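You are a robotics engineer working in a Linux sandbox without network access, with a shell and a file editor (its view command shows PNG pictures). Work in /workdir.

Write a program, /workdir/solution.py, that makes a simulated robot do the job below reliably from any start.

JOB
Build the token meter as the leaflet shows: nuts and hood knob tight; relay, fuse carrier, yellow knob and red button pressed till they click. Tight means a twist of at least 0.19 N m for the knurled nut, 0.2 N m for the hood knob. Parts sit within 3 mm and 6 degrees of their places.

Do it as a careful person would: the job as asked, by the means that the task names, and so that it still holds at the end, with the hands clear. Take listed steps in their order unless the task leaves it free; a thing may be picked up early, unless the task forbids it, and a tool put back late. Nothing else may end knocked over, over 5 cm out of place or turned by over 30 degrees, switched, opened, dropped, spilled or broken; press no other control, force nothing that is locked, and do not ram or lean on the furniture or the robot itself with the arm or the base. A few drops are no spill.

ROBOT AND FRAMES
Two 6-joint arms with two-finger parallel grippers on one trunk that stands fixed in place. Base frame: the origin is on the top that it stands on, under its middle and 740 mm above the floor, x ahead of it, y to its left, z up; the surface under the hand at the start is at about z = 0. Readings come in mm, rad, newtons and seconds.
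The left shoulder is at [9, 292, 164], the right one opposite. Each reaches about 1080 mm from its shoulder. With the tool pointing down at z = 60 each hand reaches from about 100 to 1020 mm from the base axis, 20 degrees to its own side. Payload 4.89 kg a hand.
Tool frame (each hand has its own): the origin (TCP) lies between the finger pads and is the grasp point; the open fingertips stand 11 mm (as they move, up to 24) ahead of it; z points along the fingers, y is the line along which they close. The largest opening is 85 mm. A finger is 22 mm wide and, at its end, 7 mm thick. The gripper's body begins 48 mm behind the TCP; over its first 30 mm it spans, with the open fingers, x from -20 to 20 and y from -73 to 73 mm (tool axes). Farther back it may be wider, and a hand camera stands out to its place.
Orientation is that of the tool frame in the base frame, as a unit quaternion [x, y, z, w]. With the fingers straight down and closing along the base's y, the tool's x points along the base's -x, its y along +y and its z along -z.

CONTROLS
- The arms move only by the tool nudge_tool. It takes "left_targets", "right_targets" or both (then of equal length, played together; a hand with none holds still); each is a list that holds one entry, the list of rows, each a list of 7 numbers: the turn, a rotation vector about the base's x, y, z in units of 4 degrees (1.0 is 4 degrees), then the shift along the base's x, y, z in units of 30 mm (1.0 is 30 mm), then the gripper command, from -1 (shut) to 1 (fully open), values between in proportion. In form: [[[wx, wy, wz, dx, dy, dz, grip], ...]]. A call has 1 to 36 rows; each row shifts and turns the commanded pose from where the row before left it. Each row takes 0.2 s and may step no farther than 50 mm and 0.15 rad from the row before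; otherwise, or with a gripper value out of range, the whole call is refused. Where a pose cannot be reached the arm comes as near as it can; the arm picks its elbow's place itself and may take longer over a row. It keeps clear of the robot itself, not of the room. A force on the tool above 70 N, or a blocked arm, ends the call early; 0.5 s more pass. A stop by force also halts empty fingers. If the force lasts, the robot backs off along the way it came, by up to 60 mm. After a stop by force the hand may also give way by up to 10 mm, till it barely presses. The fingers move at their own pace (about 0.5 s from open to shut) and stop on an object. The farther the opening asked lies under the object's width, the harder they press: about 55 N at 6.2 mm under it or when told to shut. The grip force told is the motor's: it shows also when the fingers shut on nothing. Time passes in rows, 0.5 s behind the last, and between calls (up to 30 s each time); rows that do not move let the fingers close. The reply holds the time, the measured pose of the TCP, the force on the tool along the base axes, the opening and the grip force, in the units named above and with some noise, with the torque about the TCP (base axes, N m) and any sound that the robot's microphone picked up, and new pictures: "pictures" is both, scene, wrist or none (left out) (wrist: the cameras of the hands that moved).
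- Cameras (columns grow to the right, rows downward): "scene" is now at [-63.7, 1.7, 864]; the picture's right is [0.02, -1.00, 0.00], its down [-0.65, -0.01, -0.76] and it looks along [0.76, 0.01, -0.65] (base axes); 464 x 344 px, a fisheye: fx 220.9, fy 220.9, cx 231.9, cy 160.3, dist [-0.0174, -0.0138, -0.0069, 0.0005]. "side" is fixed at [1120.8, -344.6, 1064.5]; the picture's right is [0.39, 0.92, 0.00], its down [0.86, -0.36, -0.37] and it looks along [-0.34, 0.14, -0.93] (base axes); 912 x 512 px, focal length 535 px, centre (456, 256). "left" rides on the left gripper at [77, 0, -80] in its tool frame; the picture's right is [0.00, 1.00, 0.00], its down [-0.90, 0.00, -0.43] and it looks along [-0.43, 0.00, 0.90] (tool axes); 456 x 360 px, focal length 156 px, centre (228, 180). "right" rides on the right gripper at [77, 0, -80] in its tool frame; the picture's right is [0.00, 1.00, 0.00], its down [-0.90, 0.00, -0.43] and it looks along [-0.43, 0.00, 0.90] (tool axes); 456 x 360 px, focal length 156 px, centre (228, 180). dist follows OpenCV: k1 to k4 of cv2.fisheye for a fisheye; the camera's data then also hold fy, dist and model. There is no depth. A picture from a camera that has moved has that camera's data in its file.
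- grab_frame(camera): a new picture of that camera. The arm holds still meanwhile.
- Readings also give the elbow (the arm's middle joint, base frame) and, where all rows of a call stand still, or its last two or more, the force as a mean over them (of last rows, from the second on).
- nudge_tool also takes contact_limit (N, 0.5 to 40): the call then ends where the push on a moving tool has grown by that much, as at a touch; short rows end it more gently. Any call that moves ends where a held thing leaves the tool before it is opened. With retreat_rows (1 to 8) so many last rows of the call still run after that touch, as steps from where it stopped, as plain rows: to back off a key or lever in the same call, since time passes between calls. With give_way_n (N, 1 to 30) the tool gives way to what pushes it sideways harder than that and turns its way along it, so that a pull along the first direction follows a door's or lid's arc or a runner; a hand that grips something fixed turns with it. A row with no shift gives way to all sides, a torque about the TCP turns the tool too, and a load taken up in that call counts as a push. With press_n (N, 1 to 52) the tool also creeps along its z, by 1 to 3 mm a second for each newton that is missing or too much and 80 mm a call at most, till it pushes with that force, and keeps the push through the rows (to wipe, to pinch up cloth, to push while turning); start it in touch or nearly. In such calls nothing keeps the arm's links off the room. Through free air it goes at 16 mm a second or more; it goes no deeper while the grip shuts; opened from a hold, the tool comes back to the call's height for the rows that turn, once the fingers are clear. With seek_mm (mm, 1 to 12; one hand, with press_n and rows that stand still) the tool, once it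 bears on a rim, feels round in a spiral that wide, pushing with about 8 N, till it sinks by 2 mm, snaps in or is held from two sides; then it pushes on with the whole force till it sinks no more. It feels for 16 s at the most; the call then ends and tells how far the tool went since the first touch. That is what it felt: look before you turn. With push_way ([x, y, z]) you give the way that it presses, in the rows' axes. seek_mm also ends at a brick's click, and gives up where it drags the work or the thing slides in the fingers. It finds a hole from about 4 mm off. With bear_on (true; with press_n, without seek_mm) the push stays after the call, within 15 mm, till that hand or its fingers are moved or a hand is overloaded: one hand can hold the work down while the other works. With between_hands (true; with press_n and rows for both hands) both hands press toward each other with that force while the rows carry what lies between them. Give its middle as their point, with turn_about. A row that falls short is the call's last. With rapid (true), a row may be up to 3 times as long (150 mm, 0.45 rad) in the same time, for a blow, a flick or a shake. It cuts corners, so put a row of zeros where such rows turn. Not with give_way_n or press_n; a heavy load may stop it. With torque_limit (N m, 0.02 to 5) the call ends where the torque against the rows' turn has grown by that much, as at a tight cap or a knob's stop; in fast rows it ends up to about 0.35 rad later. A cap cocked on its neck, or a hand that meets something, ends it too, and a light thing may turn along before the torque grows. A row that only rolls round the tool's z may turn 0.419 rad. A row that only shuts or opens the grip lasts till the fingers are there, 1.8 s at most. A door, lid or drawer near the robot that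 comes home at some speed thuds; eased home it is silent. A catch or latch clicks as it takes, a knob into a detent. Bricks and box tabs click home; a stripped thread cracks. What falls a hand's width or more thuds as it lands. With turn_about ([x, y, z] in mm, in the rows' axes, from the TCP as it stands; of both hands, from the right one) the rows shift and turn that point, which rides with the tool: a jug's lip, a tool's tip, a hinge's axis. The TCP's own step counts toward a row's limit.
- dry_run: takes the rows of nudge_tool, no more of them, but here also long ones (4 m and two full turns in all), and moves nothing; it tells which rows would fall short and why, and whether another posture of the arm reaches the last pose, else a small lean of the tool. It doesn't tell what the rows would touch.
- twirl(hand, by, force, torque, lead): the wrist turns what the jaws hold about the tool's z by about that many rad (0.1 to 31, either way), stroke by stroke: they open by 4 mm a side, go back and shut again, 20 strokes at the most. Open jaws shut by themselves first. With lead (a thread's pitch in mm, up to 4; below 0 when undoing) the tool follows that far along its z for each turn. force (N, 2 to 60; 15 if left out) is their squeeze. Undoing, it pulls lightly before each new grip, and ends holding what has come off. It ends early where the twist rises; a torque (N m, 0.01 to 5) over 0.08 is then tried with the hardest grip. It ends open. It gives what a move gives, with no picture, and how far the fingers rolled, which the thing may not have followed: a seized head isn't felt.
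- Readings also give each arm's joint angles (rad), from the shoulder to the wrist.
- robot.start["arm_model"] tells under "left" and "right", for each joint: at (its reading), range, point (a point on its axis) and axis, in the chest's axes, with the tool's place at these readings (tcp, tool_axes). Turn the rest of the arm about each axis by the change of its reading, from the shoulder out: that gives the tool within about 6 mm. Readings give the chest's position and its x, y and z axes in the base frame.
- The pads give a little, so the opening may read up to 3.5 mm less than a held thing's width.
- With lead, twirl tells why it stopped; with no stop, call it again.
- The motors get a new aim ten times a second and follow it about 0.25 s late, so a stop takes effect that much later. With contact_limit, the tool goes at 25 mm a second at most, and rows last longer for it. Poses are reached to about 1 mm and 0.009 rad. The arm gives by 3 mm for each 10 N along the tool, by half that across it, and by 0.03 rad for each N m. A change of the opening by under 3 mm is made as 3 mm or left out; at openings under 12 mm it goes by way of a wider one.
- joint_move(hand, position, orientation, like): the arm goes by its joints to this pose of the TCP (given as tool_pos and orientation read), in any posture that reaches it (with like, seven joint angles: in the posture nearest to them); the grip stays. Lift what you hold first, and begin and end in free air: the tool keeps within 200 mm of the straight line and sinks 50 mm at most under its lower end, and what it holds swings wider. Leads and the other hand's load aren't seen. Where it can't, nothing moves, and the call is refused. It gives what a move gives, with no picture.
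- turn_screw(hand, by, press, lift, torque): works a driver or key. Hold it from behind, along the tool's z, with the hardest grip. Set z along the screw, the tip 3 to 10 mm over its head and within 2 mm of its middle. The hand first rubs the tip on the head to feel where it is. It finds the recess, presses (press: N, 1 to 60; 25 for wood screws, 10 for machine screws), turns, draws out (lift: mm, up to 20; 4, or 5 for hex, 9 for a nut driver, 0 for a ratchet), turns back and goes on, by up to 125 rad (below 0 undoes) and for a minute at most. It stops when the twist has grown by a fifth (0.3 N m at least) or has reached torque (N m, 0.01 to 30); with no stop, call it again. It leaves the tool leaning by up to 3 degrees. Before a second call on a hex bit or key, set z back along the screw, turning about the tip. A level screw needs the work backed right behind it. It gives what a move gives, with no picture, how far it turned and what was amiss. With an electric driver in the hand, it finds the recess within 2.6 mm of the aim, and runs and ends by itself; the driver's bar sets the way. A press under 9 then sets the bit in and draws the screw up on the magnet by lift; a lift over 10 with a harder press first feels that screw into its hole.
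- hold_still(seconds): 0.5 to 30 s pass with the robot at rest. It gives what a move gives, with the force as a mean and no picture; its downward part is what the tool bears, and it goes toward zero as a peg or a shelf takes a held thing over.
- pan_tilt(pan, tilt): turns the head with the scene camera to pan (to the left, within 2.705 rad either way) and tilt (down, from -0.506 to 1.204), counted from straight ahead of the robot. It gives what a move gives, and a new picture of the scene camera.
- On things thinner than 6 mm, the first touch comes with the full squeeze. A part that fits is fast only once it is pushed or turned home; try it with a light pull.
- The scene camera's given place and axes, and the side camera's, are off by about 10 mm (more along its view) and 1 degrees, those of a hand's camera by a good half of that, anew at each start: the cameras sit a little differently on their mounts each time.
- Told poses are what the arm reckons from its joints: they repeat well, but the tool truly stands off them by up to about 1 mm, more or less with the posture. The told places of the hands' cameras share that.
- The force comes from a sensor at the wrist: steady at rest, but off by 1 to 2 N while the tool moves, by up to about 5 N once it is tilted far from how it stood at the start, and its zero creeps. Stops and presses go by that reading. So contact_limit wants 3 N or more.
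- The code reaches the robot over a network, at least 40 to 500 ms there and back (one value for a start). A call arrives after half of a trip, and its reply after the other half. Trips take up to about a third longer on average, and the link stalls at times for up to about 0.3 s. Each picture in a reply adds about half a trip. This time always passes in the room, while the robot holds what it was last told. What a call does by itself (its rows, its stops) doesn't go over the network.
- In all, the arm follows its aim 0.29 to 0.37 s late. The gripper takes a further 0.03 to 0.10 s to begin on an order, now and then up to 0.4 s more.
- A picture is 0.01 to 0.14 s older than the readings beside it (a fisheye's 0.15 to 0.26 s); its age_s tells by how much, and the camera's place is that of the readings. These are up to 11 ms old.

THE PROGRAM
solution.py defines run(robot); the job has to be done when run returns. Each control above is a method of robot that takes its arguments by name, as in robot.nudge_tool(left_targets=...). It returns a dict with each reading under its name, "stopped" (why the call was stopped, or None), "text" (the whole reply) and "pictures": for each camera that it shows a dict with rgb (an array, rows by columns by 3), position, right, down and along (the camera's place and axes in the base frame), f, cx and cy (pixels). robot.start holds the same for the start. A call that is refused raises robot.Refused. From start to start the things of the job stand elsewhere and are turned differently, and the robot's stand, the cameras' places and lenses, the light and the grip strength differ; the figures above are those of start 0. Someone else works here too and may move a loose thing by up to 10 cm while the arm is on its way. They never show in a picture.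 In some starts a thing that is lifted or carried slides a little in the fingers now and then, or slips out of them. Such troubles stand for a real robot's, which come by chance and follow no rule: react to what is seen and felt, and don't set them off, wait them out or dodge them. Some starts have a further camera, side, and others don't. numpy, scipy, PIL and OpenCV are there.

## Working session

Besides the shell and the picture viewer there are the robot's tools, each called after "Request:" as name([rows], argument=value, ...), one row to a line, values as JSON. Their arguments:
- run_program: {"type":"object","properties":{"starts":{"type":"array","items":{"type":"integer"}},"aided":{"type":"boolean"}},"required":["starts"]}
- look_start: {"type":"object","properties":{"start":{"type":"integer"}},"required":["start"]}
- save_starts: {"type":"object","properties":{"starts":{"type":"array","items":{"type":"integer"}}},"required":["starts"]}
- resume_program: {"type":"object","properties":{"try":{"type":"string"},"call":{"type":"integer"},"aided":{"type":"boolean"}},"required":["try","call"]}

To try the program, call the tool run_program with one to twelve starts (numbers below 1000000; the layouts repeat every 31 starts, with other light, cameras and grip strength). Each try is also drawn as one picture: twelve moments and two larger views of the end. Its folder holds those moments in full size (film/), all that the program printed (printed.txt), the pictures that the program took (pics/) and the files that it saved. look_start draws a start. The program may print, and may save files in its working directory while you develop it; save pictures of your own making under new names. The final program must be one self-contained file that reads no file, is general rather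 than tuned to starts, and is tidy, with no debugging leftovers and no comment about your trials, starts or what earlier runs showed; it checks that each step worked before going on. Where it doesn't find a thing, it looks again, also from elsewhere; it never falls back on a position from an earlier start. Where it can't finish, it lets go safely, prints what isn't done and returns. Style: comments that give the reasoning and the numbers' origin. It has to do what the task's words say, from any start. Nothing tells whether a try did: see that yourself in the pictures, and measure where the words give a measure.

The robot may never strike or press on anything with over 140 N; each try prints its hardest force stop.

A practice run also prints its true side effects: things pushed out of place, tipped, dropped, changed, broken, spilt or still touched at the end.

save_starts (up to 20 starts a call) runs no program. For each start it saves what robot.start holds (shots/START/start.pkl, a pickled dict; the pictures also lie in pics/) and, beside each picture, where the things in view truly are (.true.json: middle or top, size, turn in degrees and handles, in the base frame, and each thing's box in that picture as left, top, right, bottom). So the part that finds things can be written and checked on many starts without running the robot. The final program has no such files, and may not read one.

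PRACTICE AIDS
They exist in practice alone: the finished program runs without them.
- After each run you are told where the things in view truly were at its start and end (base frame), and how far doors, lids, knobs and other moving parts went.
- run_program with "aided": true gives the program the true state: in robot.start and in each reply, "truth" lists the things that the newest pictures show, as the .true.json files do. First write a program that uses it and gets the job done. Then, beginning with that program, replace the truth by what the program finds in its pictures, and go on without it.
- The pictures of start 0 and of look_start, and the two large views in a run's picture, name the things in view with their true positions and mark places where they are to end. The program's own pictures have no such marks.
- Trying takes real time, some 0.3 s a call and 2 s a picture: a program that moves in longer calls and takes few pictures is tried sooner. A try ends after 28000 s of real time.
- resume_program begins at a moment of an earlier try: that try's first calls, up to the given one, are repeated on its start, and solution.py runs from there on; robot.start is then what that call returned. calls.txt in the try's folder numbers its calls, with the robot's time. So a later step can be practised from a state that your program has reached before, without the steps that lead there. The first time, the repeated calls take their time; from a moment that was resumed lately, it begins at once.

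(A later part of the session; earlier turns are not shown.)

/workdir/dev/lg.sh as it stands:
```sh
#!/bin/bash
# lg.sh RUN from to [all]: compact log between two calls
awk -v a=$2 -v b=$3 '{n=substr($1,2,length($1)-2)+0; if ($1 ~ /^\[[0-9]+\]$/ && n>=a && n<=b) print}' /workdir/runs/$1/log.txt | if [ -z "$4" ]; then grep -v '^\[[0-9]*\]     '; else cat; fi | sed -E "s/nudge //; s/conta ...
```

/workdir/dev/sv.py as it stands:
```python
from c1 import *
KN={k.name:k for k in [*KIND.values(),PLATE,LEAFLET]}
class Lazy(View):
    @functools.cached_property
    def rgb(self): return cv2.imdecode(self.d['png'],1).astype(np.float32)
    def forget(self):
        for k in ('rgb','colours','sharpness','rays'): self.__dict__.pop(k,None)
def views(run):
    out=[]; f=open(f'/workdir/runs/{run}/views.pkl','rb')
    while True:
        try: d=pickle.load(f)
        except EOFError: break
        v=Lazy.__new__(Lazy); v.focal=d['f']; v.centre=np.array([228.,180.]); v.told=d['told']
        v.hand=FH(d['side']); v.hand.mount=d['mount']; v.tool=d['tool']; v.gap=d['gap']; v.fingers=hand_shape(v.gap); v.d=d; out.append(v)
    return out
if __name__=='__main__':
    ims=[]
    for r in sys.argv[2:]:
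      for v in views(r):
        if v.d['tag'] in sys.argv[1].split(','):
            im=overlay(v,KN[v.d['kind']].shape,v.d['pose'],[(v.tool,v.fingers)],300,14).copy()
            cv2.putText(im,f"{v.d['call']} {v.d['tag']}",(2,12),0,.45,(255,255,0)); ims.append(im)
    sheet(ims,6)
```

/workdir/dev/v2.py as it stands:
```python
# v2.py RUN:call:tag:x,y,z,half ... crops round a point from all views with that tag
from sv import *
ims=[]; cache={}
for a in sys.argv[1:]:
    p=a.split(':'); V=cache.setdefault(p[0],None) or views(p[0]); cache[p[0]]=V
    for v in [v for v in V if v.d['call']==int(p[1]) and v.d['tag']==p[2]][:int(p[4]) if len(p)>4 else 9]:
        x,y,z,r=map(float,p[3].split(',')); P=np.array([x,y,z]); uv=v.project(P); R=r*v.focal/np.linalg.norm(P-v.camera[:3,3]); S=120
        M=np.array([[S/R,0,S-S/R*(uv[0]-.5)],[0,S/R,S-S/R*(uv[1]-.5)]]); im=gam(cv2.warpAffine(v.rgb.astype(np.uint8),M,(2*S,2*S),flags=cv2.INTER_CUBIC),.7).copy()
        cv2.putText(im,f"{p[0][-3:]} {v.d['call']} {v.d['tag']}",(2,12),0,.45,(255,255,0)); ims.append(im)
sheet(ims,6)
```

```bash
cd /workdir && dev/lg.sh 023_start123 605 618 all | cut -c1-220; python3 dev/v2.py 023_start123:611:above:821,-71,10,70 023_start123:678:inspect:830,-74,10,80:4 2>&1 | tail -3
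```

```text
[605] r 17 {'cl': 4} t 2020.0 [821.4, -72.8, 32.4] F [-0.3, -0.1, 0.7] gap 24.8 61.8 TOUCH 
[605] set down -0.13
[606] r 2 t 2021.5 [821.5, -72.8, 32.4] F [-0.4, -0.3, 0.0] gap 32.4 0.0 
[607] r 13 t 2025.2 [821.0, -72.8, 94.5] F [-0.2, 0.0, -1.0] gap 32.4 0.0 
[608] r 27 {pic} t 2031.6 [856.7, -100.3, 180.0] F [-0.3, 0.2, 0.0] gap 85.2 0.1 
[608] recognise knurled nut 1.67 [-1.34 -1.3 -0.01 -0. 0. 0.01]
[608] plan knurled nut right 0 24.8 True 10.0 [821.3 -71.34 -0.01 -0. -0. 90.01] [ 740.05 -155.88 36.59 0.01 0.01 90.31]
[609] r 29 {pic} t 2038.6 [823.0, -31.8, 80.5] F [-0.6, -0.1, 0.3] gap 85.2 0.1 
[609] close [ 0.12 -0.3 -0. 0. -0. 0.01] 0.73
[610] r 2 t 2040.4 [823.3, -31.9, 81.4] F [0.1, 0.7, 2.4] gap 55.2 0.3 
[611] r 4 {pic} t 2042.2 [823.4, -71.6, 73.8] F [-2.7, 0.5, 6.5] gap 56.9 2.4 
[611] above [ 0.17 0.06 0. -0. 0. 0.01] 0.83
[612] r 1 t 2043.7 [824.0, -71.5, 73.1] F [-2.7, 0.5, 4.6] gap 36.4 1.7 
[613] r 1 t 2045.0 [822.0, -71.5, 70.7] F [-1.3, 0.0, 4.0] gap 36.4 1.1 
[614] r 1 t 2046.2 [821.8, -71.5, 70.9] F [-0.2, 1.6, 2.9] gap 36.4 0.4 
[615] r 20 {'cl': 5} t 2047.9 [821.2, -71.5, 69.1] F [0.8, 0.5, 2.9] gap 36.4 0.1 TOUCH 
[615] TROUBLE the fingers met something over the knurled nut
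[616] r 10 {'cl': 15} t 2051.0 [821.4, -71.2, 117.5] F [-0.4, 0.3, -1.6] gap 34.8 0.1 
[617] r 21 {pic} t 2056.2 [833.6, -251.1, 179.7] F [-0.7, 0.9, -0.2] gap 85.2 0.0 
[618] r 17 {pic} t 2060.8 [788.7, -239.4, 119.9] F [-0.3, -0.3, 0.1] gap 85.2 0.1 
```

View /workdir/pics/m.png

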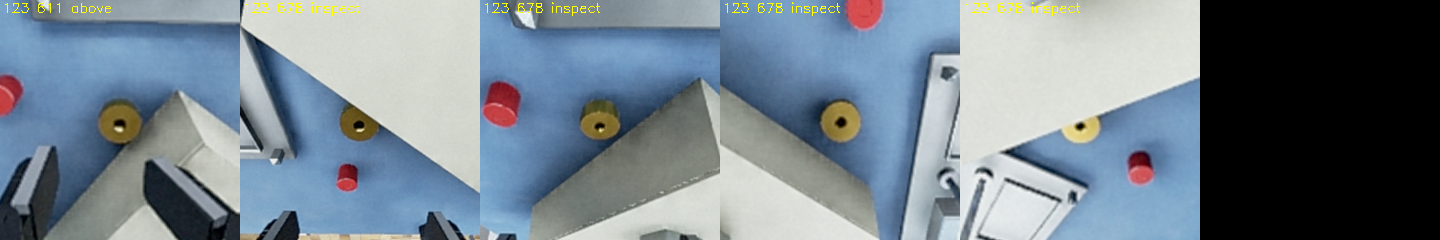

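```bash
cd /workdir && cat runs/023_start123/text.txt 2>/dev/null | head -c 600; grep -n "STEP\|find \|recognise" runs/023_start123/log.txt | cut -c1-200 | head -70
```

```text
[1] nudge_tool {'pictures': 'wrist'} time_s: 1.5
left_tool_pos: [448.2, 458.2, 302.8]
left_orientation: [0.0, 1.0, 0.0, -0.001]
left_ft_force: [-0.2, 0.0, 0.0]
left_moment: [0.01, -0.03, 0.0]
left_finger_gap: 85.2
left_grip_force: 0.0
left_joint angles: [-0.449, -0.297, 0.0, 1.932, 1.634, 1.571, -0.449]
left_elbow: [-48.9, 360.1, 570.0]
right_tool_pos: [366.5, -468.8, 400.5]
right_orientation: [0.0, 1.0, -0.001, 0.002]
right_ft_force: [-0.2, 0.1, -0.7]
right_moment: [-0.03, -0.03, 0.0]
right_finger_gap: 40.0
right_grip_force: 0.0
right_joint angles: [-0.606, -0.489, 0.0, 1.794, 1.309, 1.571, -15:[6] find leaflet [np.float64(1.86), np.float64(1.86), np.float64(1.35), np.float64(1.34)] [ 491.83 -304.3     0.62   -0.      0.01    0.02]
29:[13] find hood [np.float64(2.01), np.float64(1.99), np.float64(1.85), np.float64(1.85)] [ 781.41   96.49   -0.6    -0.      0.   -126.28]
36:[13] find back plate [np.float64(2.07), np.float64(2.07), np.float64(2.05), np.float64(1.82)] [ 783.89 -251.58   -0.54    0.01    0.01   89.79]
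43:[13] find cash cup [np.float64(1.74), np.float64(1.73), np.float64(1.08), 0.0] [ 916.64 -570.57   -0.07    0.     -0.     98.78]
50:[13] find token track [np.float64(1.98), np.float64(1.98), np.float64(1.98), np.float64(1.89)] [ 937.19 -437.09   -0.15   -0.     -0.     72.04]
57:[13] find timer board [np.float64(1.6), np.float64(1.6), np.float64(1.44), np.float64(1.44)] [ 577.91 -651.62    0.01    0.      0.     84.56]
60:[13] find track cover [np.float64(1.35), np.float64(1.35), np.float64(1.34), np.float64(1.33)] [ 944.27 -248.4    -0.05    0.     -0.    123.45]
67:[13] find transformer [np.float64(1.57), np.float64(1.1), np.float64(0.74), 0.0] [ 803.71 -498.44   -0.08   -0.     -0.    166.47]
80:[13] find relay [np.float64(1.25), np.float64(1.24), np.float64(0.8), np.float64(0.67)] [ 776.36 -571.13   10.01  -70.74   68.33   70.74]
87:[13] find hood knob [np.float64(1.49), np.float64(0.78), np.float64(0.6), 0.0] [1003.12   16.09   -0.01   -0.     -0.     13.5 ]
92:[13] find yellow knob [np.float64(1.81), np.float64(0.95), np.float64(0.76), 0.0] [ 980.62 -659.53   -0.01   -0.      0.     15.  ]
96:[13] find knurled nut [np.float64(1.35), np.float64(1.29), np.float64(0.81), 0.0] [985.63 -92.32   0.01   0.     0.   -13.5 ]
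99:[13] find knurled nut [np.float64(1.29), np.float64(0.81), 0.0] [ 913.15 -148.35    0.01    0.     -0.     15.  ]
104:[13] find fuse carrier [np.float64(1.77), np.float64(1.25), np.float64(1.19), np.float64(1.05)] [ 811.6  -634.76    5.99   80.48   61.29  -80.48]
106:[13] find red button [np.float64(1.2), 0.0] [884.38 -87.86  -0.01   0.     0.    -9.  ]
108:[13] find gauge rail [np.float64(1.4), 0.0] [761.74 -89.92  -0.02  -0.    -0.   102.97]
115:[13] find magnet [np.float64(1.59), np.float64(0.49), np.float64(0.25), 0.0] [ 750.4  -445.75   -0.     -0.     -0.     12.  ]
128:[13] find relay [np.float64(1.25), np.float64(1.24), np.float64(0.8), np.float64(0.67)] [ 776.36 -571.13   10.01  -70.74   68.33   70.74]
130:[13] find red button [np.float64(1.2), 0.0] [884.38 -87.86  -0.01   0.     0.    -9.  ]
139:[19] STEP 0 transformer
141:[20] recognise transformer 1.71 [-1.92 -1.47  0.07  0.    0.   -2.36]
195:[59] recognise transformer 0.95 [ 3.31 -3.47 -0.   -0.   -0.    1.29]
197:[59] find transformer [np.float64(1.59), 0.0] [ 820.52 -436.43   -0.01   -0.     -0.     58.74]
230:[83] STEP 1 timer board
232:[84] recognise timer board 1.67 [ 0.13 -2.69 -0.05  0.   -0.    0.61]
256:[100] STEP 2 relay
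258:[101] recognise relay 1.25 [ 0.01 -3.88  1.26 -1.78 -0.   -0.  ]
358:[174] recognise relay 1.46 [-0.01 -2.72 -2.17  0.99  0.   -0.  ]
376:[187] recognise relay 1.29 [ 4.76  0.43 -0.01  0.    0.    4.01]
413:[215] STEP 3 fuse carrier
415:[216] recognise fuse carrier 1.73 [-0.01  2.01 -2.24  0.07 -0.    0.  ]
435:[231] recognise fuse carrier 1.49 [-3.88  2.07 -0.   -0.   -0.    5.22]
618:[371] recognise fuse carrier 1.63 [ 4.07  2.32 -0.    0.   -0.    0.73]
650:[394] STEP 4 token track
652:[395] recognise token track 1.96 [ 2.45 -1.8   0.19  0.    0.    0.95]
671:[409] recognise token track 1.94 [ 0.32 -4.12  0.03 -0.   -0.   -0.33]
698:[428] STEP 5 magnet
700:[429] recognise magnet 1.64 [ 2.59  0.63  0.    0.   -0.    0.  ]
728:[448] STEP 6 gauge rail
730:[449] recognise gauge rail 1.4 [ 1.18 -2.54  0.02  0.    0.   -1.13]
757:[467] STEP 7 track cover
759:[468] recognise track cover 1.49 [-0.7  -3.2   0.07 -0.    0.    1.03]
778:[482] recognise track cover 1.53 [ 2.46  4.53  0.01  0.   -0.    0.29]
806:[502] STEP 8 knurled nut
808:[503] recognise knurled nut 1.4 [ 1.74  3.16 -0.01 -0.   -0.    0.  ]
828:[518] recognise knurled nut 1.6 [ 4.31 -0.73 -0.   -0.   -0.    0.  ]
943:[593] STEP 9 knurled nut
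945:[594] recognise knurled nut 1.52 [ 3.26  1.2  -0.01 -0.   -0.    0.  ]
964:[608] recognise knurled nut 1.67 [-1.34 -1.3  -0.01 -0.    0.    0.01]
1410:[916] STEP 10 cash cup
1413:[918] recognise cash cup 1.53 [ 1.35 -0.88  0.02  0.    0.   -1.87]
1433:[933] recognise cash cup 1.6 [ 4.41 -0.77 -0.02 -0.    0.   -0.93]
1471:[961] STEP 11 hood
1473:[962] recognise hood knob 1.74 [3.71 2.21 0.01 0.   0.   0.  ]
1494:[978] recognise hood knob 1.68 [ 4.18  0.69 -0.01  0.   -0.    0.01]
1497:[979] recognise red button 1.48 [ 1.98  2.2   0.01  0.   -0.    0.  ]
1634:[1070] recognise yellow knob 1.9 [ 3.51  1.74  0.02  0.   -0.   -0.  ]
1651:[1082] recognise yellow knob 1.94 [-0.38  1.15  0.   -0.   -0.   -0.  ]
1655:[1084] recognise hood 0.34 [ 2.01  3.91  0.61  0.   -0.   -1.03]
1662:[1084] find hood [np.float64(2.13), np.float64(2.13), np.float64(2.13), np.float64(1.86)] [ 766.04   24.6    -0.36   -0.      0.   -131.21]
1692:[1105] STEP 12 hood knob
1694:[1106] recognise hood knob 1.55 [-0.   -0.2  -0.    0.    0.    0.01]
1799:[1175] STEP 13 red button
1801:[1176] recognise red button 1.49 [ 0.34 -0.38 -0.06  0.    0.    0.  ]
1832:[1198] STEP 14 yellow knob
1834:[1199] recognise yellow knob 1.9 [-0.25 -0.11  0.   -0.   -0.   -0.01]
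```

```bash
cd /workdir && cat src/m6a_colour.py
```

```text
# ---------------------------------------------------------------- finding things by colour

# Each paint from shade to glare, as a camera shows it where it shows the mat like MAT. Veiled is
# the cover's handle as seen through the cover.
MAT = (97, 148, 190)
PAINTS = {
    'grey': ((35, 42, 45), (110, 128, 133), (250, 255, 255)),
    'white': ((110, 122, 126), (255, 255, 255)),
    'beige': ((55, 60, 52), (183, 190, 172), (255, 255, 242)),
    'black': ((0, 2, 6), (6, 18, 34), (50, 60, 70)),
    'green': ((3, 20, 8), (15, 75, 35), (50, 135, 85), (120, 165, 150)),
    'blue': ((0, 12, 60), (10, 48, 135), (50, 122, 215), (160, 208, 253)),
    'red': ((70, 10, 15), (190, 40, 45), (253, 180, 190)),
    'orange': ((110, 55, 20), (225, 145, 55), (255, 200, 75), (250, 205, 150)),
    'veiled': ((225, 145, 55), (250, 205, 150), (195, 185, 178)),
    'brass': ((35, 35, 12), (107, 88, 25), (225, 195, 100), (250, 245, 215)),
    'yellow': ((70, 65, 15), (225, 215, 70), (255, 255, 190)),
}


def tones(rgb, mat):
    """Two colour ratios and the lightness against the mat. Adding 40 calms the dark pixels."""
    logs = np.log(np.asarray(rgb, np.float32) + 40)
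    light = logs.mean(-1) - np.log(np.float32(mat) + 40).mean()
    return np.array([logs[..., 0] - logs[..., 1], logs[..., 1] - logs[..., 2], light / 3])


def likeness(seen, wanted, width):
    """From 0 to 1, how near each seen tone comes to any of the wanted ones."""
    miss = functools.reduce(np.minimum, (sum((a - b) ** 2 for a, b in zip(seen, tone))
                                         for tone in wanted))
    return 1 / (1 + (miss / width ** 2) ** 2)


def covered(pixels, size):
    """A mask of the convex hull round these pixels."""
    hull = cv2.convexHull(np.ascontiguousarray(pixels, np.int32))
    return cv2.fillConvexPoly(np.zeros(size, np.uint8), hull, 1) > 0


class Colours:
    """For each pixel of a picture, how much speaks for a paint and against the mat."""

    def __init__(self, rgb, fingers, ground):
        # Glare and shade change the mat's colour, but smoothly, while things have sharp outlines.
        logs = np.log(cv2.GaussianBlur(rgb, (0, 0), 1.2) + 40)
        slope = np.hypot(cv2.Sobel(logs, -1, 1, 0), cv2.Sobel(logs, -1, 0, 1)).max(-1) / 8
        blueness = logs[..., 2:] - logs[..., :2]
        blue = (blueness > (0.12, 0.04)).all(-1) & (blueness[..., 0] < 0.9) & (rgb[..., 2] > 50)
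        smooth = np.uint8(blue & (slope < 0.02) & ~fingers)
        patches = cv2.connectedComponents(smooth, connectivity=4)[1]
        areas = np.r_[0, np.bincount(patches.ravel())[1:]]
        self.bare = (areas > max(0.1 * areas.max(), 300))[patches]
        self.table, mat = np.ones(self.bare.shape, bool), np.float32(MAT)
        if self.bare.any():
            # Things and fingers cut the mat into patches, but it is one rectangle.
            low, high = np.quantile(ground[self.bare], (0.001, 0.999), axis=0)
            self.table = ((ground > low) & (ground < high)).all(-1)
            mat = np.median(rgb[self.bare], 0)
        self.rgb, self.fingers, self.reference, self.known = rgb, fingers, mat, {}
        self.tones = tones(cv2.GaussianBlur(rgb, (3, 3), 0.6), mat)
        local = mat
        weights = np.float32(self.bare)
        for size in ((81, 81), (25, 25)):
            local = ((cv2.blur(rgb * weights[..., None], size) + 0.03 * local)
                     / (cv2.blur(weights, size)[..., None] + 0.03))
        self.mat = self.shaded(local)

    def shaded(self, colour):
        """How near each pixel comes to this colour of the picture, in light or shadow."""
        shades = (tones(colour * shade, self.reference) for shade in (0.5, 0.65, 0.8, 1, 1.1))
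        return likeness(self.tones, shades, 0.08)

    def explained(self, paint, where, sought):
        """How well a thing of that paint, seen where the mask is set, explains each pixel."""
        # Greys differ in lightness alone, so against them only what this picture shows counts.
        if sought in ('black', 'white') and paint in ('grey', 'white', 'beige') and where.any():
            return where * self.shaded(np.median(self.rgb[where], 0))
        return where * self.like(PAINTS[paint])

    def like(self, marks):
        """How near each pixel comes to the scale that runs through these colours."""
        if marks not in self.known:
            scale = np.vstack([np.linspace(a, b, 6) for a, b in zip(marks, marks[1:])])
            self.known[marks] = likeness(self.tones, tones(scale, MAT).T, 0.14)
        return self.known[marks]

    def evidence(self, paint, rival):
        """From -1 to 1. rival tells how well each pixel is explained by something else."""
        like = self.like(PAINTS[paint])
        found = like - rival - 0.3 * (1 - like) * (1 - rival)
        return np.where(self.bare, np.minimum(found, -0.5), found)


def silhouette(view, T, boxes):
    """The pixels that these boxes cover, and two more all round."""
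    mask = np.zeros(view.rgb.shape[:2], bool)
    for b in boxes:
        ends = np.array(box_lines(b))
        points = apply(T, np.linspace(ends[:, 0], ends[:, 1], 12).reshape(-1, 3))
        points = points[apply(inv(view.camera), points)[:, 2] > 5]
        if len(points):
            mask |= covered(view.project(points), mask.shape)
    return cv2.dilate(np.uint8(mask), np.ones((5, 5), np.uint8)) > 0


class Search:
    """Looks for one kind of thing in some views.

    The blanked things are left out of the pictures. On the backdrop's things, which the part may
    lie against, only what differs from their own paint counts.
    """

    def __init__(self, kind, views, blanked=(), backdrop=()):
        self.kind, self.views, self.images = kind, views, []
        for view in views:
            colours = view.colours
            shown, rival = colours.table.copy(), colours.mat
            for thing in backdrop:
                for paint, boxes in thing.kind.coats():
                    there = silhouette(view, thing.pose, boxes) & ~colours.fingers
                    shown |= there
                    rival = np.maximum(rival, colours.explained(paint, there, kind.paints[0]))
            shown &= ~colours.fingers
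            for T, boxes in (solid for thing in blanked for solid in thing.solids()):
                shown &= ~silhouette(view, T, boxes)
            layers = [shown * colours.evidence(paint, rival) for paint in kind.paints]
            self.images.append(np.float32(np.dstack([*layers, shown])))

    def read(self, k, points):
        """The evidence for both paints, and whether the place is shown at all."""
        view = self.views[k]
        pixels = view.project(points)
        inside = (np.abs(pixels - view.centre) < view.centre).all(-1, keepdims=True)
        return sample(self.images[k], pixels) * inside

    def leads(self, area, heights, chance=lambda points: 1):
        """Points at these heights where the paints gather in all views, the likeliest first."""
        ticks = (np.arange(*ends, 4.0) for ends in area)
        grid = np.stack(np.meshgrid(*ticks, heights), -1)
        # The black of a nut's hole would lead into every deep shadow.
        paints = [1] if self.kind is NUT else [0, 1]
        read = sum(np.stack([layers[..., paints].max(-1), layers[..., 2]])
                   for layers in (self.read(k, grid) for k in range(len(self.views))))
        width = np.ptp(self.kind.shape.edges(np.zeros(3), 5)[0], axis=0)[:2].mean()
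        found = cv2.GaussianBlur(np.maximum(read[0] / (read[1] + 0.5), 0), (0, 0), width / 16)
        grid, found = grid.reshape(-1, 3)[found.ravel() > 0.02], found[found > 0.02]
        found = found * chance(grid)
        while found.any():
            place = grid[found.argmax()]
            note('lead', place, found.max())  #D
            yield place
            found[np.linalg.norm((grid - place)[:, :2], axis=1) < width / 2 + 18] = 0

    def contrast(self, T, offsets=np.zeros((1, 3))):
        """For each offset from the pose T, how much more paint lies in the outline than round it.

        It is near 1 for a perfect match, and near 0 on bare mat or inside a larger patch.
        """
        shape, size = self.kind.shape, np.array(self.kind.size)
        middle, rim = size * (0, 0, 0.5), 2.5 + 0.04 * size.max()
        radius = np.linalg.norm(size) / 2 + rim
        grid = np.mgrid[-radius:radius:0.6 * rim, -radius:radius:0.6 * rim].reshape(2, -1).T
        sums = np.zeros((2, 2, len(offsets)))
        for k, view in enumerate(self.views):
            eye = apply(inv(T), view.camera[:3, 3])
            across = np.linalg.svd([middle - eye])[2][1:]
            rays = middle - eye + grid @ across
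            inner, outer = shape.depths(eye, rays), shape.depths(eye, rays, rim)
            hit = np.isfinite(inner.min(1))
            near = np.isfinite(outer.min(1)) & ~hit
            for j, (depths, chosen) in enumerate(((inner, hit), (outer, near))):
                depths = depths[chosen]
                points = apply(T, eye + rays[chosen] * depths.min(1, keepdims=True))
                read = self.read(k, points + offsets[:, None])
                second = (depths.argmin(1) > 0) | (self.kind is COVER and eye[2] < 0)
                paint = np.where(second, read[..., 1], read[..., 0])
                sums[j] += np.array([paint.sum(1), read[..., 2].sum(1)]) / max(len(points), 1)
        # What is hardly shown must not score high.
        inside, around = sums[:, 0] / (sums[:, 1] + 0.25)
        return (inside - around) / 2

    def improve(self, frame, rest, turns, *ticks):
        """The best contrast among these turns and shifts of the frame, and that frame."""
        offsets = np.array(list(itertools.product(*ticks)))
        scores = np.array([self.contrast(frame @ spin @ rest, offsets) for spin in turns])
        i, j = np.unravel_index(scores.argmax(), scores.shape)
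        return scores[i, j], shift(*offsets[j]) @ frame @ turns[i]

    def level_poses(self, area, rests):
        """The poses in which the part matches best if it rests in one of these ways."""
        kind, rough = self.kind, []
        ticks = np.linspace(-1, 1, 7) * (0.25 * max(kind.size) + 4)
        for rest in rests:
            yaws = range(0, 360 // (len(kind.turns) if abs(rest[2, 2]) > 0.7 else 1), 15)
            low, high = (corner[2] for corner in extent(kind, rest))
            turns = [turn('z', yaw) for yaw in yaws]
            leads = self.leads(area, [0.4 * low + 0.6 * high])
            # Shadows give false leads for the small black parts, which are round and quickly tried.
            for lead in itertools.islice(leads, 30 if len(turns) == 1 else 6):
                rough.append((*self.improve(flat(*lead[:2]), rest, turns, ticks, ticks, [0]), rest))
        for _, frame, rest in sorted(rough, key=lambda found: -found[0])[:2 + len(rests)]:
            for scale in (2, 4, 8):
                turns = [turn('z', yaw / scale) for yaw in range(-24, 25, 12)]
                frame = self.improve(frame, rest, turns, ticks / scale, ticks / scale, [0])[1]
            yield frame @ rest

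    def free_poses(self, point):
        """For each way up, the poses near the point in which the part matches best."""
        kind = self.kind
        span = 0.15 * max(kind.size) + 4
        wide, near = (np.linspace(-span, span, count) for count in (5, 3))
        tilts = range(0, 31 if kind is HOOD else 181, 30)
        for tilt, spin in itertools.product(tilts, range(0, 360, 45)):
            if spin >= 360 / len(kind.turns) or spin and tilt in (0, 180):
                continue
            rest = turn('y', tilt) @ turn('z', spin) @ shift(z=-kind.size[2] / 2)
            # The colours alone hardly tell a half turn; the edges do.
            for half in (0, 180):
                turns = [turn('z', half + yaw) for yaw in range(0, 180, 15)]
                frame = self.improve(shift(*point), rest, turns, wide, wide, wide)[1]
                for scale in (3, 4, 8, 12):
                    turns = [turn(axis, angle / scale) for axis in 'xyz' for angle in (-40, 40)]
                    ticks = [near / scale] * 3
                    score, frame = self.improve(frame, rest, [np.eye(4), *turns], *ticks)
                yield score, frame @ rest
```

```bash
cd /workdir && cat src/m3_edges.py src/m4_planning.py; cat dev/hooks.py; cat dev/cases.py
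```

```text
# ---------------------------------------------------------------- fitting edges in pictures

def sample(image, pixels):
    """The colours at any array of picture positions, interpolated."""
    count = pixels.size // 2
    grid = np.resize((pixels - 0.5).astype(np.float32), (count // 1024 + 1, 1024, 2))
    found = cv2.remap(image, grid, None, cv2.INTER_LINEAR, borderMode=cv2.BORDER_REPLICATE)
    return found.reshape(-1, 3)[:count].reshape(*pixels.shape[:-1], 3)


def trust_in(slopes):
    """From 0 to 1, how surely these are edges. The grain gives about 5 grey levels a pixel."""
    return np.clip((slopes - 5) / 20, 0, 1)


def edge_offsets(image, pixels, normals, reach):
    """How far along each normal the best edge lies, and how much it is to be trusted."""
    steps = np.arange(-reach - 1.0, reach + 1.01, 0.5)
    line = pixels[:, None] + steps[:, None] * normals[:, None]
    along = (normals[:, ::-1] * (1, -1))[:, None]
    profile = sum(sample(image, line + k * along) for k in (-1, 0, 1)) / 3
    slope = np.linalg.norm(profile[:, 2:] - profile[:, :-2], axis=-1)
    low, middle, high = slope[:, :-2], slope[:, 1:-1], slope[:, 2:]
    at = steps[2:-2]
    peaks = np.where((middle >= low) & (middle > high), middle, 0)
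    best = np.arange(len(pixels)), (peaks * np.exp(-(at / reach) ** 2)).argmax(1)
    low, middle, high = low[best], middle[best], high[best]
    vertex = np.clip(0.25 * (high - low) / np.maximum(2 * middle - low - high, 1e-3), -0.5, 0.5)
    return at[best[1]] + vertex, trust_in(peaks[best])


def hand_shape(gap):
    """The fingers, their slanting links and the palm, as they stand in the camera's way."""
    g, t = gap / 2, fingertip(gap)
    links = [box(0, s * y, 39, 17, z - 8, z + 8)
             for s in (-1, 1) for y, z in np.linspace((13, -78), (g + 8, t - 45), 5)]
    outer = [box(0, s * (g + 36), 27, 44, -100, t - 52) for s in (-1, 1)]
    return Shape(fill=finger_boxes(gap) + links + outer + [box(0, 0, 60, 76, -90, -66)])


def pad_edges(gap):
    """The sharp edges of the two pads that face the camera."""
    g, t = gap / 2 + 0.13, fingertip(gap) + 0.65
    return Shape(lines=[line for s in (-1, 1) for a, b in [(s * g, s * (g + 6.7))] for line in (
        ((11, a, t - 37.5), (11, a, t - 3)), ((11, b, t - 37.5), (11, b, t - 3)),
        ((11, a, t - 37.5), (11, b, t - 37.5)), ((11, a, t - 3), (11, b, t - 3)),
        ((-11, a, t - 37.5), (-11, a, t - 3)), ((-8, a, t), (8, a, t)))])


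class View:
    """The newest picture of a hand's camera."""

    def __init__(self, hand):
        picture = hand.reply['pictures'][hand.side]
        self.rgb = picture['rgb'].astype(np.float32)
        self.focal, self.centre = picture['f'], np.array([picture['cx'], picture['cy']])
        axes = np.array([picture[name] for name in ('right', 'down', 'along')]).T
        self.told = pose(picture['position'], Rotation.from_matrix(axes).as_matrix())
        self.hand, self.tool, self.gap = hand, hand.tool, hand.gap
        self.fingers = hand_shape(self.gap)

    def colours(self):
        eye, rays = self.camera[:3, 3], self.rays
        ground = eye[:2] - eye[2] * rays[..., :2] / np.minimum(rays[..., 2:], -1e-3)
        return Colours(self.rgb, silhouette(self, self.tool, self.fingers.boxes), ground)

    def rays(self):
        """The direction in which each pixel looks."""
        rows, columns = np.indices(self.rgb.shape[:2]) + 0.5
        local = (np.dstack([columns, rows]) - self.centre) / self.focal
        return np.dstack([local, np.ones_like(rows)]) @ self.camera[:3, :3].T

    def sharpness(self):
        slopes = np.dstack([cv2.Sobel(self.rgb, -1, *way) / 8 for way in ((1, 0), (0, 1))])
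        return trust_in(np.linalg.norm(slopes, axis=-1))

    @property
    def camera(self):
        return self.told @ self.hand.mount

    def project(self, points):
        camera = self.camera
        local = (points - camera[:3, 3]) @ camera[:3, :3]
        return self.focal * local[..., :2] / np.maximum(local[..., 2:], 1) + self.centre

    def shows(self, points, screens):
        """Whether each point lies in the picture and behind none of the (pose, shape) screens."""
        shown = (np.abs(self.project(points) - self.centre) < self.centre - 4).all(-1)
        for T, shape in screens:
            back = inv(T)
            shown[shown] = ~shape.hides(apply(back, self.camera[:3, 3]),
                                        apply(back, points[shown]), 0.8)
        return shown

    def edge_points(self, shape, T, screens):
        """The visible edge points of a shape in the pose T, their pixels and their normals."""
        eye = apply(inv(T), self.camera[:3, 3])
        points, tangents = shape.edges(eye, 2 * np.linalg.norm(eye) / self.focal)
        shown = ~shape.hides(eye, points) & self.shows(apply(T, points), screens)
        points, tangents = points[shown], tangents[shown]
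        pixels = self.project(apply(T, points))
        along = unit(self.project(apply(T, points + 0.1 * tangents)) - pixels)
        return points, pixels, along[:, ::-1] * (1, -1)

    def stray_edges(self, shape, T, screens):
        """The length of the edges that cross the shape's plain faces, and that of its own."""
        own = self.edge_points(shape, T, ())[1].astype(int)
        if len(own) < 3:
            return np.zeros(2)
        plain = np.ones(self.rgb.shape[:2], np.uint8)
        plain[own[:, 1], own[:, 0]] = 0
        plain = (cv2.distanceTransform(plain, cv2.DIST_L2, 3) > 2.5) & covered(own, plain.shape)
        eye, rays = self.camera[:3, 3], self.rays[plain]
        depths = shape.depths(apply(inv(T), eye), rays @ T[:3, :3]).min(1, keepdims=True)
        hit = np.isfinite(depths[:, 0])
        shown = self.shows(eye + rays[hit] * depths[hit], screens)
        # An edge is some 3 pixels wide, and the shape's own points lie 2 pixels apart.
        return np.array([self.sharpness[plain][hit][shown].sum() / 3, 2 * len(own)])


def align(sights, spread, reaches):
    """Finds the numbers with which the edges of shapes fall on the edges in pictures.

    sights(numbers) lists (view, shape, pose, screens). The numbers start at 0 and are expected
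    within spread. Each round looks for edges within its reach, in pixels. Returns the numbers
    and the share of the visible edges that was found.
    """
    numbers, prior = np.zeros(len(spread)), 0.25 / np.square(spread)
    for reach in reaches:
        varied = [sights(numbers + step) for step in 0.01 * np.eye(len(numbers))]
        slopes, found = [], []
        for k, (view, shape, T, screens) in enumerate(sights(numbers)):
            points, pixels, normals = view.edge_points(shape, T, screens)
            if len(points):
                moved = np.array([view.project(apply(other[k][2], points)) for other in varied])
                slopes.append(((moved - pixels) * normals).sum(-1).T / 0.01)
                found.append(edge_offsets(view.rgb, pixels, normals, reach))
        if not slopes:
            return numbers, 0.0
        slopes, (offsets, trust), step = np.vstack(slopes), np.hstack(found), 0 * numbers
        for _ in range(6):
            weights = trust / (1 + ((offsets - slopes @ step) / (0.25 * reach)) ** 2)
            step = np.linalg.solve(slopes.T @ (slopes * weights[:, None]) + np.diag(prior),
                                   slopes.T @ (weights * offsets) - prior * numbers)
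        numbers = numbers + step
    # A handful of points proves little, so ten are counted as missed.
    return numbers, np.sum(trust * (np.abs(offsets - slopes @ step) < 0.7)) / (len(trust) + 10)


def has_slid(before, after, shape, held):
    """Whether a part has moved in the fingers between two pictures of that hand's camera.

    The pads let it move only in their own plane, which shifts it up or down the picture.
    """
    fingers = [(before.tool, before.fingers)]
    _, pixels, normals = before.edge_points(shape, before.tool @ held, fingers)
    if not len(pixels):
        return False
    offsets, trust = edge_offsets(before.rgb, pixels, normals, 3)
    pixels, weights = pixels + offsets[:, None] * normals, trust * normals[:, 1] ** 2
    shifts, matches = np.arange(-12, 13), []
    for rows in shifts:
        offsets, trust = edge_offsets(after.rgb, pixels + (0, rows), normals, 1.5)
        matches.append(np.sum(weights * trust * (np.abs(offsets) < 0.7)))
    still = np.abs(shifts) < 2
    note('slide', weights.sum(), np.array(matches).round().astype(int))  #D
    # Other light and another background alone leave half of the edges or more where they were.
    stayed = np.array(matches)[still].max()
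    return stayed < 0.4 * weights.sum() or max(matches) > 1.3 * stayed + 2


# ---------------------------------------------------------------- reach and clearance

DOWN = turn('y', 180)   # fingers straight down, camera on the robot's side
CLEAR = 3.0             # least room between the hand and a thing that it is not to touch


def fingertip(gap):
    """How far the tips stand ahead of the TCP: they swing on links, 11 mm open, 24 mm shut."""
    return math.sqrt(57.5 ** 2 - (gap / 2 - 5.5) ** 2) - 33


def finger_boxes(gap):
    """The pad with its narrower end, its backing and the link behind it, in the tool frame."""
    g, t = gap / 2, fingertip(gap)
    return [b for s in (-1, 1) for b in (box(0, s * (g + 3.5), 22, 7, t - 38, t - 3),
                                         box(0, s * (g + 3.5), 16, 7, t - 3, t),
                                         box(0, s * (g + 10.5), 16, 7, t - 38, t - 7),
                                         box(0, s * (g + 16), 27, 32, t - 58, t - 38))]


# The gripper's body, its neck and the camera, each with some 3 mm to spare.
HAND_BOXES = [box(0, 0, 44, 150, -100, -47), box(0, 0, 120, 90, -160, -77),
              box(70, 0, 66, 48, -121, -79)]


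def arm_posture(side, tools):
    """Solves the arm for a stack of tool poses.

    Returns its links as (start, end, radius), the wrist's roll and the slack to its nearest limit.
    The lengths and side offsets are those of robot.start['arm_model'].
    """
    inward = 1.0 if side == 'right' else -1.0
    base = np.array([60.0, -420.0 * inward, 164.0])
    x, z, tcp = tools[:, :3, 0], tools[:, :3, 2], tools[:, :3, 3]
    wrist = tcp - 242 * z
    d = wrist - base
    radius = np.hypot(d[:, 0], d[:, 1])
    swing = np.arctan2(d[:, 1], d[:, 0]) - inward * np.arcsin(134 / np.maximum(radius, 134))
    ahead = np.c_[np.cos(swing), np.sin(swing), 0 * swing]
    across = np.c_[-np.sin(swing), np.cos(swing), 0 * swing]
    axis = unit(np.cross(z, across))
    knuckle = wrist - 100 * axis
    out, up = ((knuckle - base) * ahead).sum(1), knuckle[:, 2] - base[2]
    span = np.hypot(out, up)
    bend = np.arccos(np.clip((span ** 2 + 425 ** 2 - 392 ** 2) / (2 * 425 * span), -1, 1))
    rise = (np.arctan2(up, out) + bend)[:, None]
    elbow = base + 425 * (np.cos(rise) * ahead + np.sin(rise) * (0, 0, 1))
    roll = np.degrees(np.arctan2(-(x * np.cross(z, axis)).sum(1), -(x * axis).sum(1)))
    # Near full stretch (817) the elbow drops fast, and the wrist rolls 175 degrees at most.
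    slack = np.minimum(np.minimum(span - 250, 812 - span), 2 * (172 - np.abs(roll)))
    n = inward * across
    links = [(base + 138 * n, elbow + 138 * n, 56), (elbow + 10 * n, elbow + 150 * n, 76),
             (0.25 * base + 0.75 * elbow + 138 * n, elbow + 138 * n, 78),
             (elbow + 7 * n, knuckle - 127 * n, 44), (knuckle - 135 * n, knuckle, 50),
             (knuckle - 15 * axis, wrist, 50), (wrist - 15 * z, tcp - 140 * z, 48)]
    return links, roll, slack


class Solids:
    """Boxes in any pose, gathered from (pose, boxes) pairs."""

    def __init__(self, groups):
        boxes = [(T, np.array(b, float)) for T, group in groups for b in group]
        self.centres = np.array([apply(T, (b[:3] + b[3:]) / 2) for T, b in boxes])
        self.axes = np.array([T[:3, :3] for T, _ in boxes])
        self.halves = np.array([(b[3:] - b[:3]) / 2 for _, b in boxes])

    def lowest(self, frames):
        """The lowest height of these boxes as they ride on each of the frames."""
        up = frames[:, 2, :3]
        hang = (np.abs(up @ self.axes) * self.halves[:, None]).sum(-1)
        return (self.centres @ up.T - hang).min(0) + frames[:, 2, 3]

    def distance_to_points(self, points):
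        least = np.full(points.size // 3, np.inf)
        for part in np.array_split(np.arange(len(least)), len(least) // 5000 + 1):
            local = (points.reshape(-1, 3)[part] - self.centres[:, None]) @ self.axes
            least[part] = (np.maximum(np.abs(local) - self.halves[:, None], 0) ** 2).sum(-1).min(0)
        return np.sqrt(least).reshape(points.shape[:-1])

    def distance_to_solids(self, others, frames):
        """A lower bound on the distance to the others, as they ride on each of the frames."""
        least = np.full(len(frames), np.inf)
        for centre, axes, half in zip(others.centres, others.axes, others.halves):
            at, axes = frames[:, :3, :3] @ centre + frames[:, :3, 3], frames[:, :3, :3] @ axes
            d = self.centres - at[:, None]
            mixed = np.abs(axes.transpose(0, 2, 1)[:, None] @ self.axes)
            there = np.abs(d @ axes) - half - np.einsum('nbij,bj->nbi', mixed, self.halves)
            here = np.abs(np.einsum('nbi,bij->nbj', d, self.axes)) - self.halves - half @ mixed
            gaps = [(np.maximum(side, 0) ** 2).sum(-1) for side in (there, here)]
            least = np.minimum(least, np.sqrt(np.maximum(*gaps).min(1)))
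        return least


def clearance(side, tools, gap, room, load=(), grasping=False):
    """Room left round the arm, the hand and its load at each tool pose; below 0 out of reach.

    Only for grasping may the fingertips come down to the mat or have something between them.
    """
    tools = np.reshape(tools, (-1, 4, 4))
    links, _, least = arm_posture(side, tools)
    reaches = least > 0
    if reaches.any():
        between = [] if grasping else [box(0, 0, 16, gap, -47, fingertip(gap) - 3)]
        hand = Solids([(np.eye(4), finger_boxes(gap) + between + HAND_BOXES), *load])
        free = np.minimum(room.distance_to_solids(hand, tools[reaches]),
                          hand.lowest(tools[reaches]) + 20 * grasping)
        for start, end, radius in links:
            count = 16 if np.linalg.norm(end[0] - start[0]) > 200 else 4
            points = np.linspace(start[reaches], end[reaches], count)
            distance = np.minimum(room.distance_to_points(points), points[..., 2] + 20)
            free = np.minimum(free, distance.min(0) - radius)
        least[reaches] = np.minimum(least[reaches], free)
    return least


def to_chart(side, tool):
    """A tool pose as position, lean and yaw, with the yaw counted on through the wrist's range.

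    A straight line in these six numbers never winds the wrist past its stop.
    """
    z = tool[:3, 2]
    lean = unit(np.array([z[1], -z[0], 0.0])) * math.acos(np.clip(-z[2], -1, 1))
    yaw = yaw_of(pose(axes=Rotation.from_rotvec(-lean).as_matrix()) @ tool @ DOWN)
    rough = -arm_posture(side, tool[None])[1][0]
    return np.r_[tool[:3, 3], np.degrees(lean[:2]), rough + (yaw - rough + 180) % 360 - 180]


def from_chart(points):
    lean = Rotation.from_rotvec(np.radians(np.c_[points[:, 3:5], np.zeros(len(points))]))
    tools = np.tile(np.eye(4), (len(points), 1, 1))
    tools[:, :3, :3] = (lean * Rotation.from_euler('z', points[:, 5:], degrees=True)).as_matrix()
    tools[:, :3, 3] = points[:, :3]
    return tools @ DOWN


def steps_between(a, b, stride, twist):
    """Even steps from a to b on the chart, without a itself."""
    count = max(np.linalg.norm((b - a)[:3]) / stride, np.linalg.norm((b - a)[3:]) / twist, 1)
    return np.linspace(a, b, math.ceil(count) + 1)[1:]


def route(side, start, goal, gap, room, load=()):
    """Corners on the chart of a free way from start to goal, or None.

    The wanted room grows with the distance from either end, so the hand leaves and arrives
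    closely but travels well above everything.
    """
    a, b = to_chart(side, start), to_chart(side, goal)
    at_ends = np.minimum(clearance(side, [start, goal], gap, room, load) - 1, CLEAR)
    # How far the fingers or their load hang below the TCP.
    ends = np.array([start, goal])
    hang = max(ends[:, 2, 3] - Solids([(np.eye(4), finger_boxes(gap)), *load]).lowest(ends))

    def is_free(corners, wanted):
        for p, q in zip(corners, corners[1:]):
            points = steps_between(p, q, 12, 4)
            way = [np.linalg.norm(points - end, axis=1) for end in (a, b)]
            need = np.minimum(np.minimum(*(c + 0.12 * w for c, w in zip(at_ends, way))), wanted)
            if (clearance(side, from_chart(points), gap, room, load) < need).any():
                return False
        return True

    def raised(p, z):
        return np.r_[p[:2], max(p[2], z), p[3:]]

    def drawn_in(p, z):
        return raised(p, z) - (0.4 * max(z - p[2], 0), 0, 0, 0, 0, 0)

    def candidates():
        if np.linalg.norm((a - b)[:2]) < 60 or min(a[2], b[2]) > hang + 110:
            yield [a, b]
        # A load is carried as low as the things allow, so that it cannot fall far.
        for z in hang + np.array((50, 80, 110, 150, 200, 270) if load else (110, 150, 200, 270)):
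            yield [a, raised(a, z), raised(b, z), b]
            yield [a, drawn_in(a, z), drawn_in(b, z), b]
        random = np.random.default_rng(0)
        for _ in range(150):
            p, q = (end + random.normal((0, 0, 50, 0, 0, 0), (25, 25, 30, 6, 6, 10))
                    for end in (a, b))
            middle = random.normal(raised((a + b) / 2, 220), (60, 60, 50, 10, 10, 25))
            yield [a, p, middle, q, b]

    for wanted in (20, 2 * CLEAR, 0.2):
        for corners in candidates():
            if is_free(corners, wanted):
                return corners
    return None


# ---- DEV HOOKS
import pickle, time as _time, traceback, base64, zlib
np.set_printoptions(precision=2, suppress=True, linewidth=200)
_LOG = []
CALLS = [0]
VIEWS = []; DETAIL = []
def note(*a):
    with open('log.txt', 'a') as f:
        print(f'[{CALLS[0]}]', *[round(float(x), 2) if isinstance(x, (float, np.floating)) else x for x in a], file=f)
def six(T): return np.r_[T[:3, 3], Rotation.from_matrix(T[:3, :3]).as_rotvec(degrees=True)]
def keep(tag, view, **more):
    ok, png = cv2.imencode('.png', view.rgb.astype(np.uint8))
    with open('views.pkl', 'ab') as f:
        pickle.dump(dict(tag=tag, call=CALLS[0], png=png, told=view.told, mount=view.hand.mount, tool=view.tool, gap=view.gap, side=view.hand.side, f=view.focal, **more), f)
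class Spy:
    def __init__(self, robot): self._r = robot; self.start = robot.start; self.Refused = robot.Refused; self.truth = robot.start.get('truth')
    def __getattr__(self, name):
        fn = getattr(self._r, name)
        def call(**kw):
            r = fn(**kw); CALLS[0] += 1
            if r.get('truth'): self.truth = r['truth']
            side = kw.get('hand') or ('left' if 'left_targets' in kw else 'right')
            opts = {k: v for k, v in kw.items() if 'targets' not in k}
            rows = kw.get(side + '_targets')
            with open('text.txt', 'a') as f: print(f'[{CALLS[0]}]', name, opts, r['text'], file=f)
            if side + '_tool_pos' in r:
                sounds = [l for l in r['text'].split('\n') if 'heard' in l or 'first touch' in l or 'rolled' in l]
                note('   ', name[:5], side[0], len(rows[0]) if rows else '', opts or '', 't', r['time_s'], r[side + '_tool_pos'], 'F', r[side + '_ft_force'], 'gap', r[side + '_finger_gap'], r[side + '_grip_force'], (r['stopped'] or '').split(': ',1)[-1].split(';')[0], sounds or '')
            return r
        return call
def dump(job,what='step',**more):
    b=job.bench
    st=dict(what=what,k=len(STEPS)-len(job.to_do),calls=CALLS[0],things=[(t.kind.name,t.pose,t.fitted,t.lost) for t in b.things],leaflet=b.leaflet.pose,hands={s:(h.mount,h.aim,h.opening) for s,h in job.hands.items()},truth=job.hands['right'].robot.truth,**more)
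    with open('state.pkl','ab') as f: pickle.dump(st,f)
KINDS_BY_NAME={k.name:k for k in [*(s.kind for s in STEPS),PLATE,LEAFLET]}
def restore(job):
    st=STATE; b=job.bench; b.things=[Thing(KINDS_BY_NAME[n],np.array(T),f,u) for n,T,f,u in st['things']]; b.plate=next(t for t in b.things if t.kind is PLATE); b.leaflet=Thing(LEAFLET,np.array(st['leaflet']))
    for s,(m,a,o) in st['hands'].items(): h=job.hands[s]; h.mount,h.opening,h.aim=np.array(m),o,np.array(a)
    CALLS[0]=st['calls']; job.to_do=job.to_do[st['k']:]
from sv import *
def all_states(run):
    f=open(f'/workdir/runs/{run}/state.pkl','rb'); S=[]
    while True:
        try: S.append(pickle.load(f))
        except EOFError: return S
def bench_of(st):
    b=Bench(); b.things=[Thing(KN[n],T,fi,u) for n,T,fi,u in st['things']]; b.plate=next(t for t in b.things if t.kind is PLATE); b.leaflet=Thing(LEAFLET,st['leaflet']); return b
TRUE={('021_start111',774):(738,-82,26),('021_start112',389):(741,-181,25),('021_start115',987):(795,-199,78),('021_start114',884):(704,-96,16),('021_start111',1468):(775,-149,83)}
def hunts(run):
    """(call, bench, thing, around views, true middle, inspect views)"""
    S=all_states(run); V=views(run); L=open(f'/workdir/runs/{run}/log.txt').read().splitlines(); out=[]
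    ev=[]
    for l in L:
        m=re.match(r'\[(\d+)\] identify (\D+) (-?[\d.]+) \[([^\]]*)\]',l)
        if m: ev.append((int(m[1]),m[2],float(m[3]),np.array(m[4].split(),float)))
    groups={}
    for v in V:
        if v.d['tag']=='around': groups.setdefault(v.d['call'],[]).append(v)
    last=None
    for c,g in groups.items():
        if len(g)>3: continue
        kind=KN[g[0].d['kind']]
        nxt=[e for e in ev if e[0]>c and e[1]==kind.name][:12]; good=[e for e in nxt if e[2]>1.08]
        key=[k for k in TRUE if k[0]==run and 0<c-k[1]<14]
        if key: truth=np.array(TRUE[key[0]],float)
        elif good and good[0][0]-c<45: truth=good[0][3][:3]+(0,0,8)
        else: continue
        st=[s for s in S if s['calls']>=c and s['what']=='hunt'][:1]
        st=st[0] if st and st[0]['calls']-c<60 else [s for s in S if s['calls']<=c][-1]
        b=bench_of(st); th=b.things[st['thing']] if 'thing' in st else next(t for t in b.loose() if t.kind is kind)
        if th.kind is not kind: th=next(t for t in b.loose() if t.kind is kind)
        th.pose=g[0].d['pose']; th.lost=True
        insp=[v for v in V if v.d['tag']=='inspect' and good and not key and v.d['call']==good[0][0]]
        yield c,b,th,g,truth,insp
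        for v in V: v.forget()
```

```bash
cd /workdir && cat dev/sv.py; cat dev/mv2.py; cat dev/ed.py
```

```text
from c1 import *
KN={k.name:k for k in [*KIND.values(),PLATE,LEAFLET]}
class Lazy(View):
    def rgb(self): return cv2.imdecode(self.d['png'],1).astype(np.float32)
    def forget(self):
        for k in ('rgb','colours','sharpness','rays'): self.__dict__.pop(k,None)
def views(run):
    out=[]; f=open(f'/workdir/runs/{run}/views.pkl','rb')
    while True:
        try: d=pickle.load(f)
        except EOFError: break
        v=Lazy.__new__(Lazy); v.focal=d['f']; v.centre=np.array([228.,180.]); v.told=d['told']
        v.hand=FH(d['side']); v.hand.mount=d['mount']; v.tool=d['tool']; v.gap=d['gap']; v.fingers=hand_shape(v.gap); v.d=d; out.append(v)
    return out
if __name__=='__main__':
    ims=[]
    for r in sys.argv[2:]:
      for v in views(r):
        if v.d['tag'] in sys.argv[1].split(','):
            im=overlay(v,KN[v.d['kind']].shape,v.d['pose'],[(v.tool,v.fingers)],300,14).copy()
            cv2.putText(im,f"{v.d['call']} {v.d['tag']}",(2,12),0,.45,(255,255,0)); ims.append(im)
    sheet(ims,6)
# random moves by 'someone': how often has the planner no way?  mv2.py seed count
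from lib import *
def world(s,k):
    things,plate,leaf=true_world(s); b=Bench(); b.leaflet=Thing(LEAFLET,leaf); b.plate=Thing(PLATE,plate,True); b.things=[b.plate,*things]
    for step in STEPS[:k]:
        th=next(t for t in b.loose() if t.kind is step.kind); th.pose=b.base_of(step).pose@step.place; th.fitted=True
        if step.kind is HOOD: b.close_meter()
    return b,next(t for t in b.loose() if t.kind is STEPS[k].kind)
def plan_all(b,th,step,n=4):
    place=b.base_of(step).pose@step.place
    fits=list(fitting_choices(step.kind,place,b.room(*b.things))); txt=''
    for k in range(n):
        t0=time.time()
        o=next((o for spare in (0,-5) for o in Transfers(th,fits,b.room(th,spare=spare)).options()),None)
        if o is None: return txt+f' FAIL({time.time()-t0:.0f}s)'
        g,end,fin=o; tool=th.pose@g.tool
        txt+=f' {g.side[0]}{math.degrees(math.acos(min(1,-tool[2,2]))):.0f} w{g.width:.0f} p{g.play:.0f} ({time.time()-t0:.0f}s)'+('' if fin else f'>{end[0,3]:.0f},{end[1,3]:.0f},{end[2,2]:.0f}')
        th.pose=end
        if fin: return txt
    return txt+' LONG'
def cases(seed,count):
    rng=np.random.default_rng(seed); n=0
    while n<count:
        s,k=int(rng.integers(31)),int(rng.integers(15)); b,th=world(s,k); a=rng.uniform(0,2*np.pi); r=rng.uniform(60,100)
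        T=shift(r*math.cos(a),r*math.sin(a))@shift(*th.pose[:3,3])@turn('z',rng.uniform(-30,30))@pose(axes=th.pose[:3,:3])
        if extent(th.kind,T)[1][0]>1050 or T[0,3]>1020 or b.room(th).distance_to_solids(Solids([(np.eye(4),th.kind.bulk)]),T[None])[0]<10: continue
        n+=1; th.pose=T; yield n,s,k,b,th
if __name__=='__main__':
    only=[int(a) for a in sys.argv[3:]]
    for n,s,k,b,th in cases(int(sys.argv[1]),int(sys.argv[2])):
        if only and n not in only: continue
        at=th.pose[:2,3].round(); print(n,s,th.kind.name,at,round(yaw_of(stance(th.kind,th.pose)[0])),plan_all(b,th,STEPS[k],1 if not only else 4),flush=True)
def sub(f,a,b):
    f='/workdir/'+f; s=open(f).read(); assert s.count(a)==1,(f,a,s.count(a)); open(f,'w').write(s.replace(a,b))
def between(f,a,b,new):
    f='/workdir/'+f; s=open(f).read(); i=s.index(a); j=s.index(b,i) if b else len(s); open(f,'w').write(s[:i]+new+s[j:])
M1,M2,M3,M4,M5,M6,M6A,M7,M8=['src/'+n+'.py' for n in 'm1_geometry m2_parts m3_edges m4_planning m5_grasps m6_hand m6a_colour m7_bench m8_job'.split()]
```

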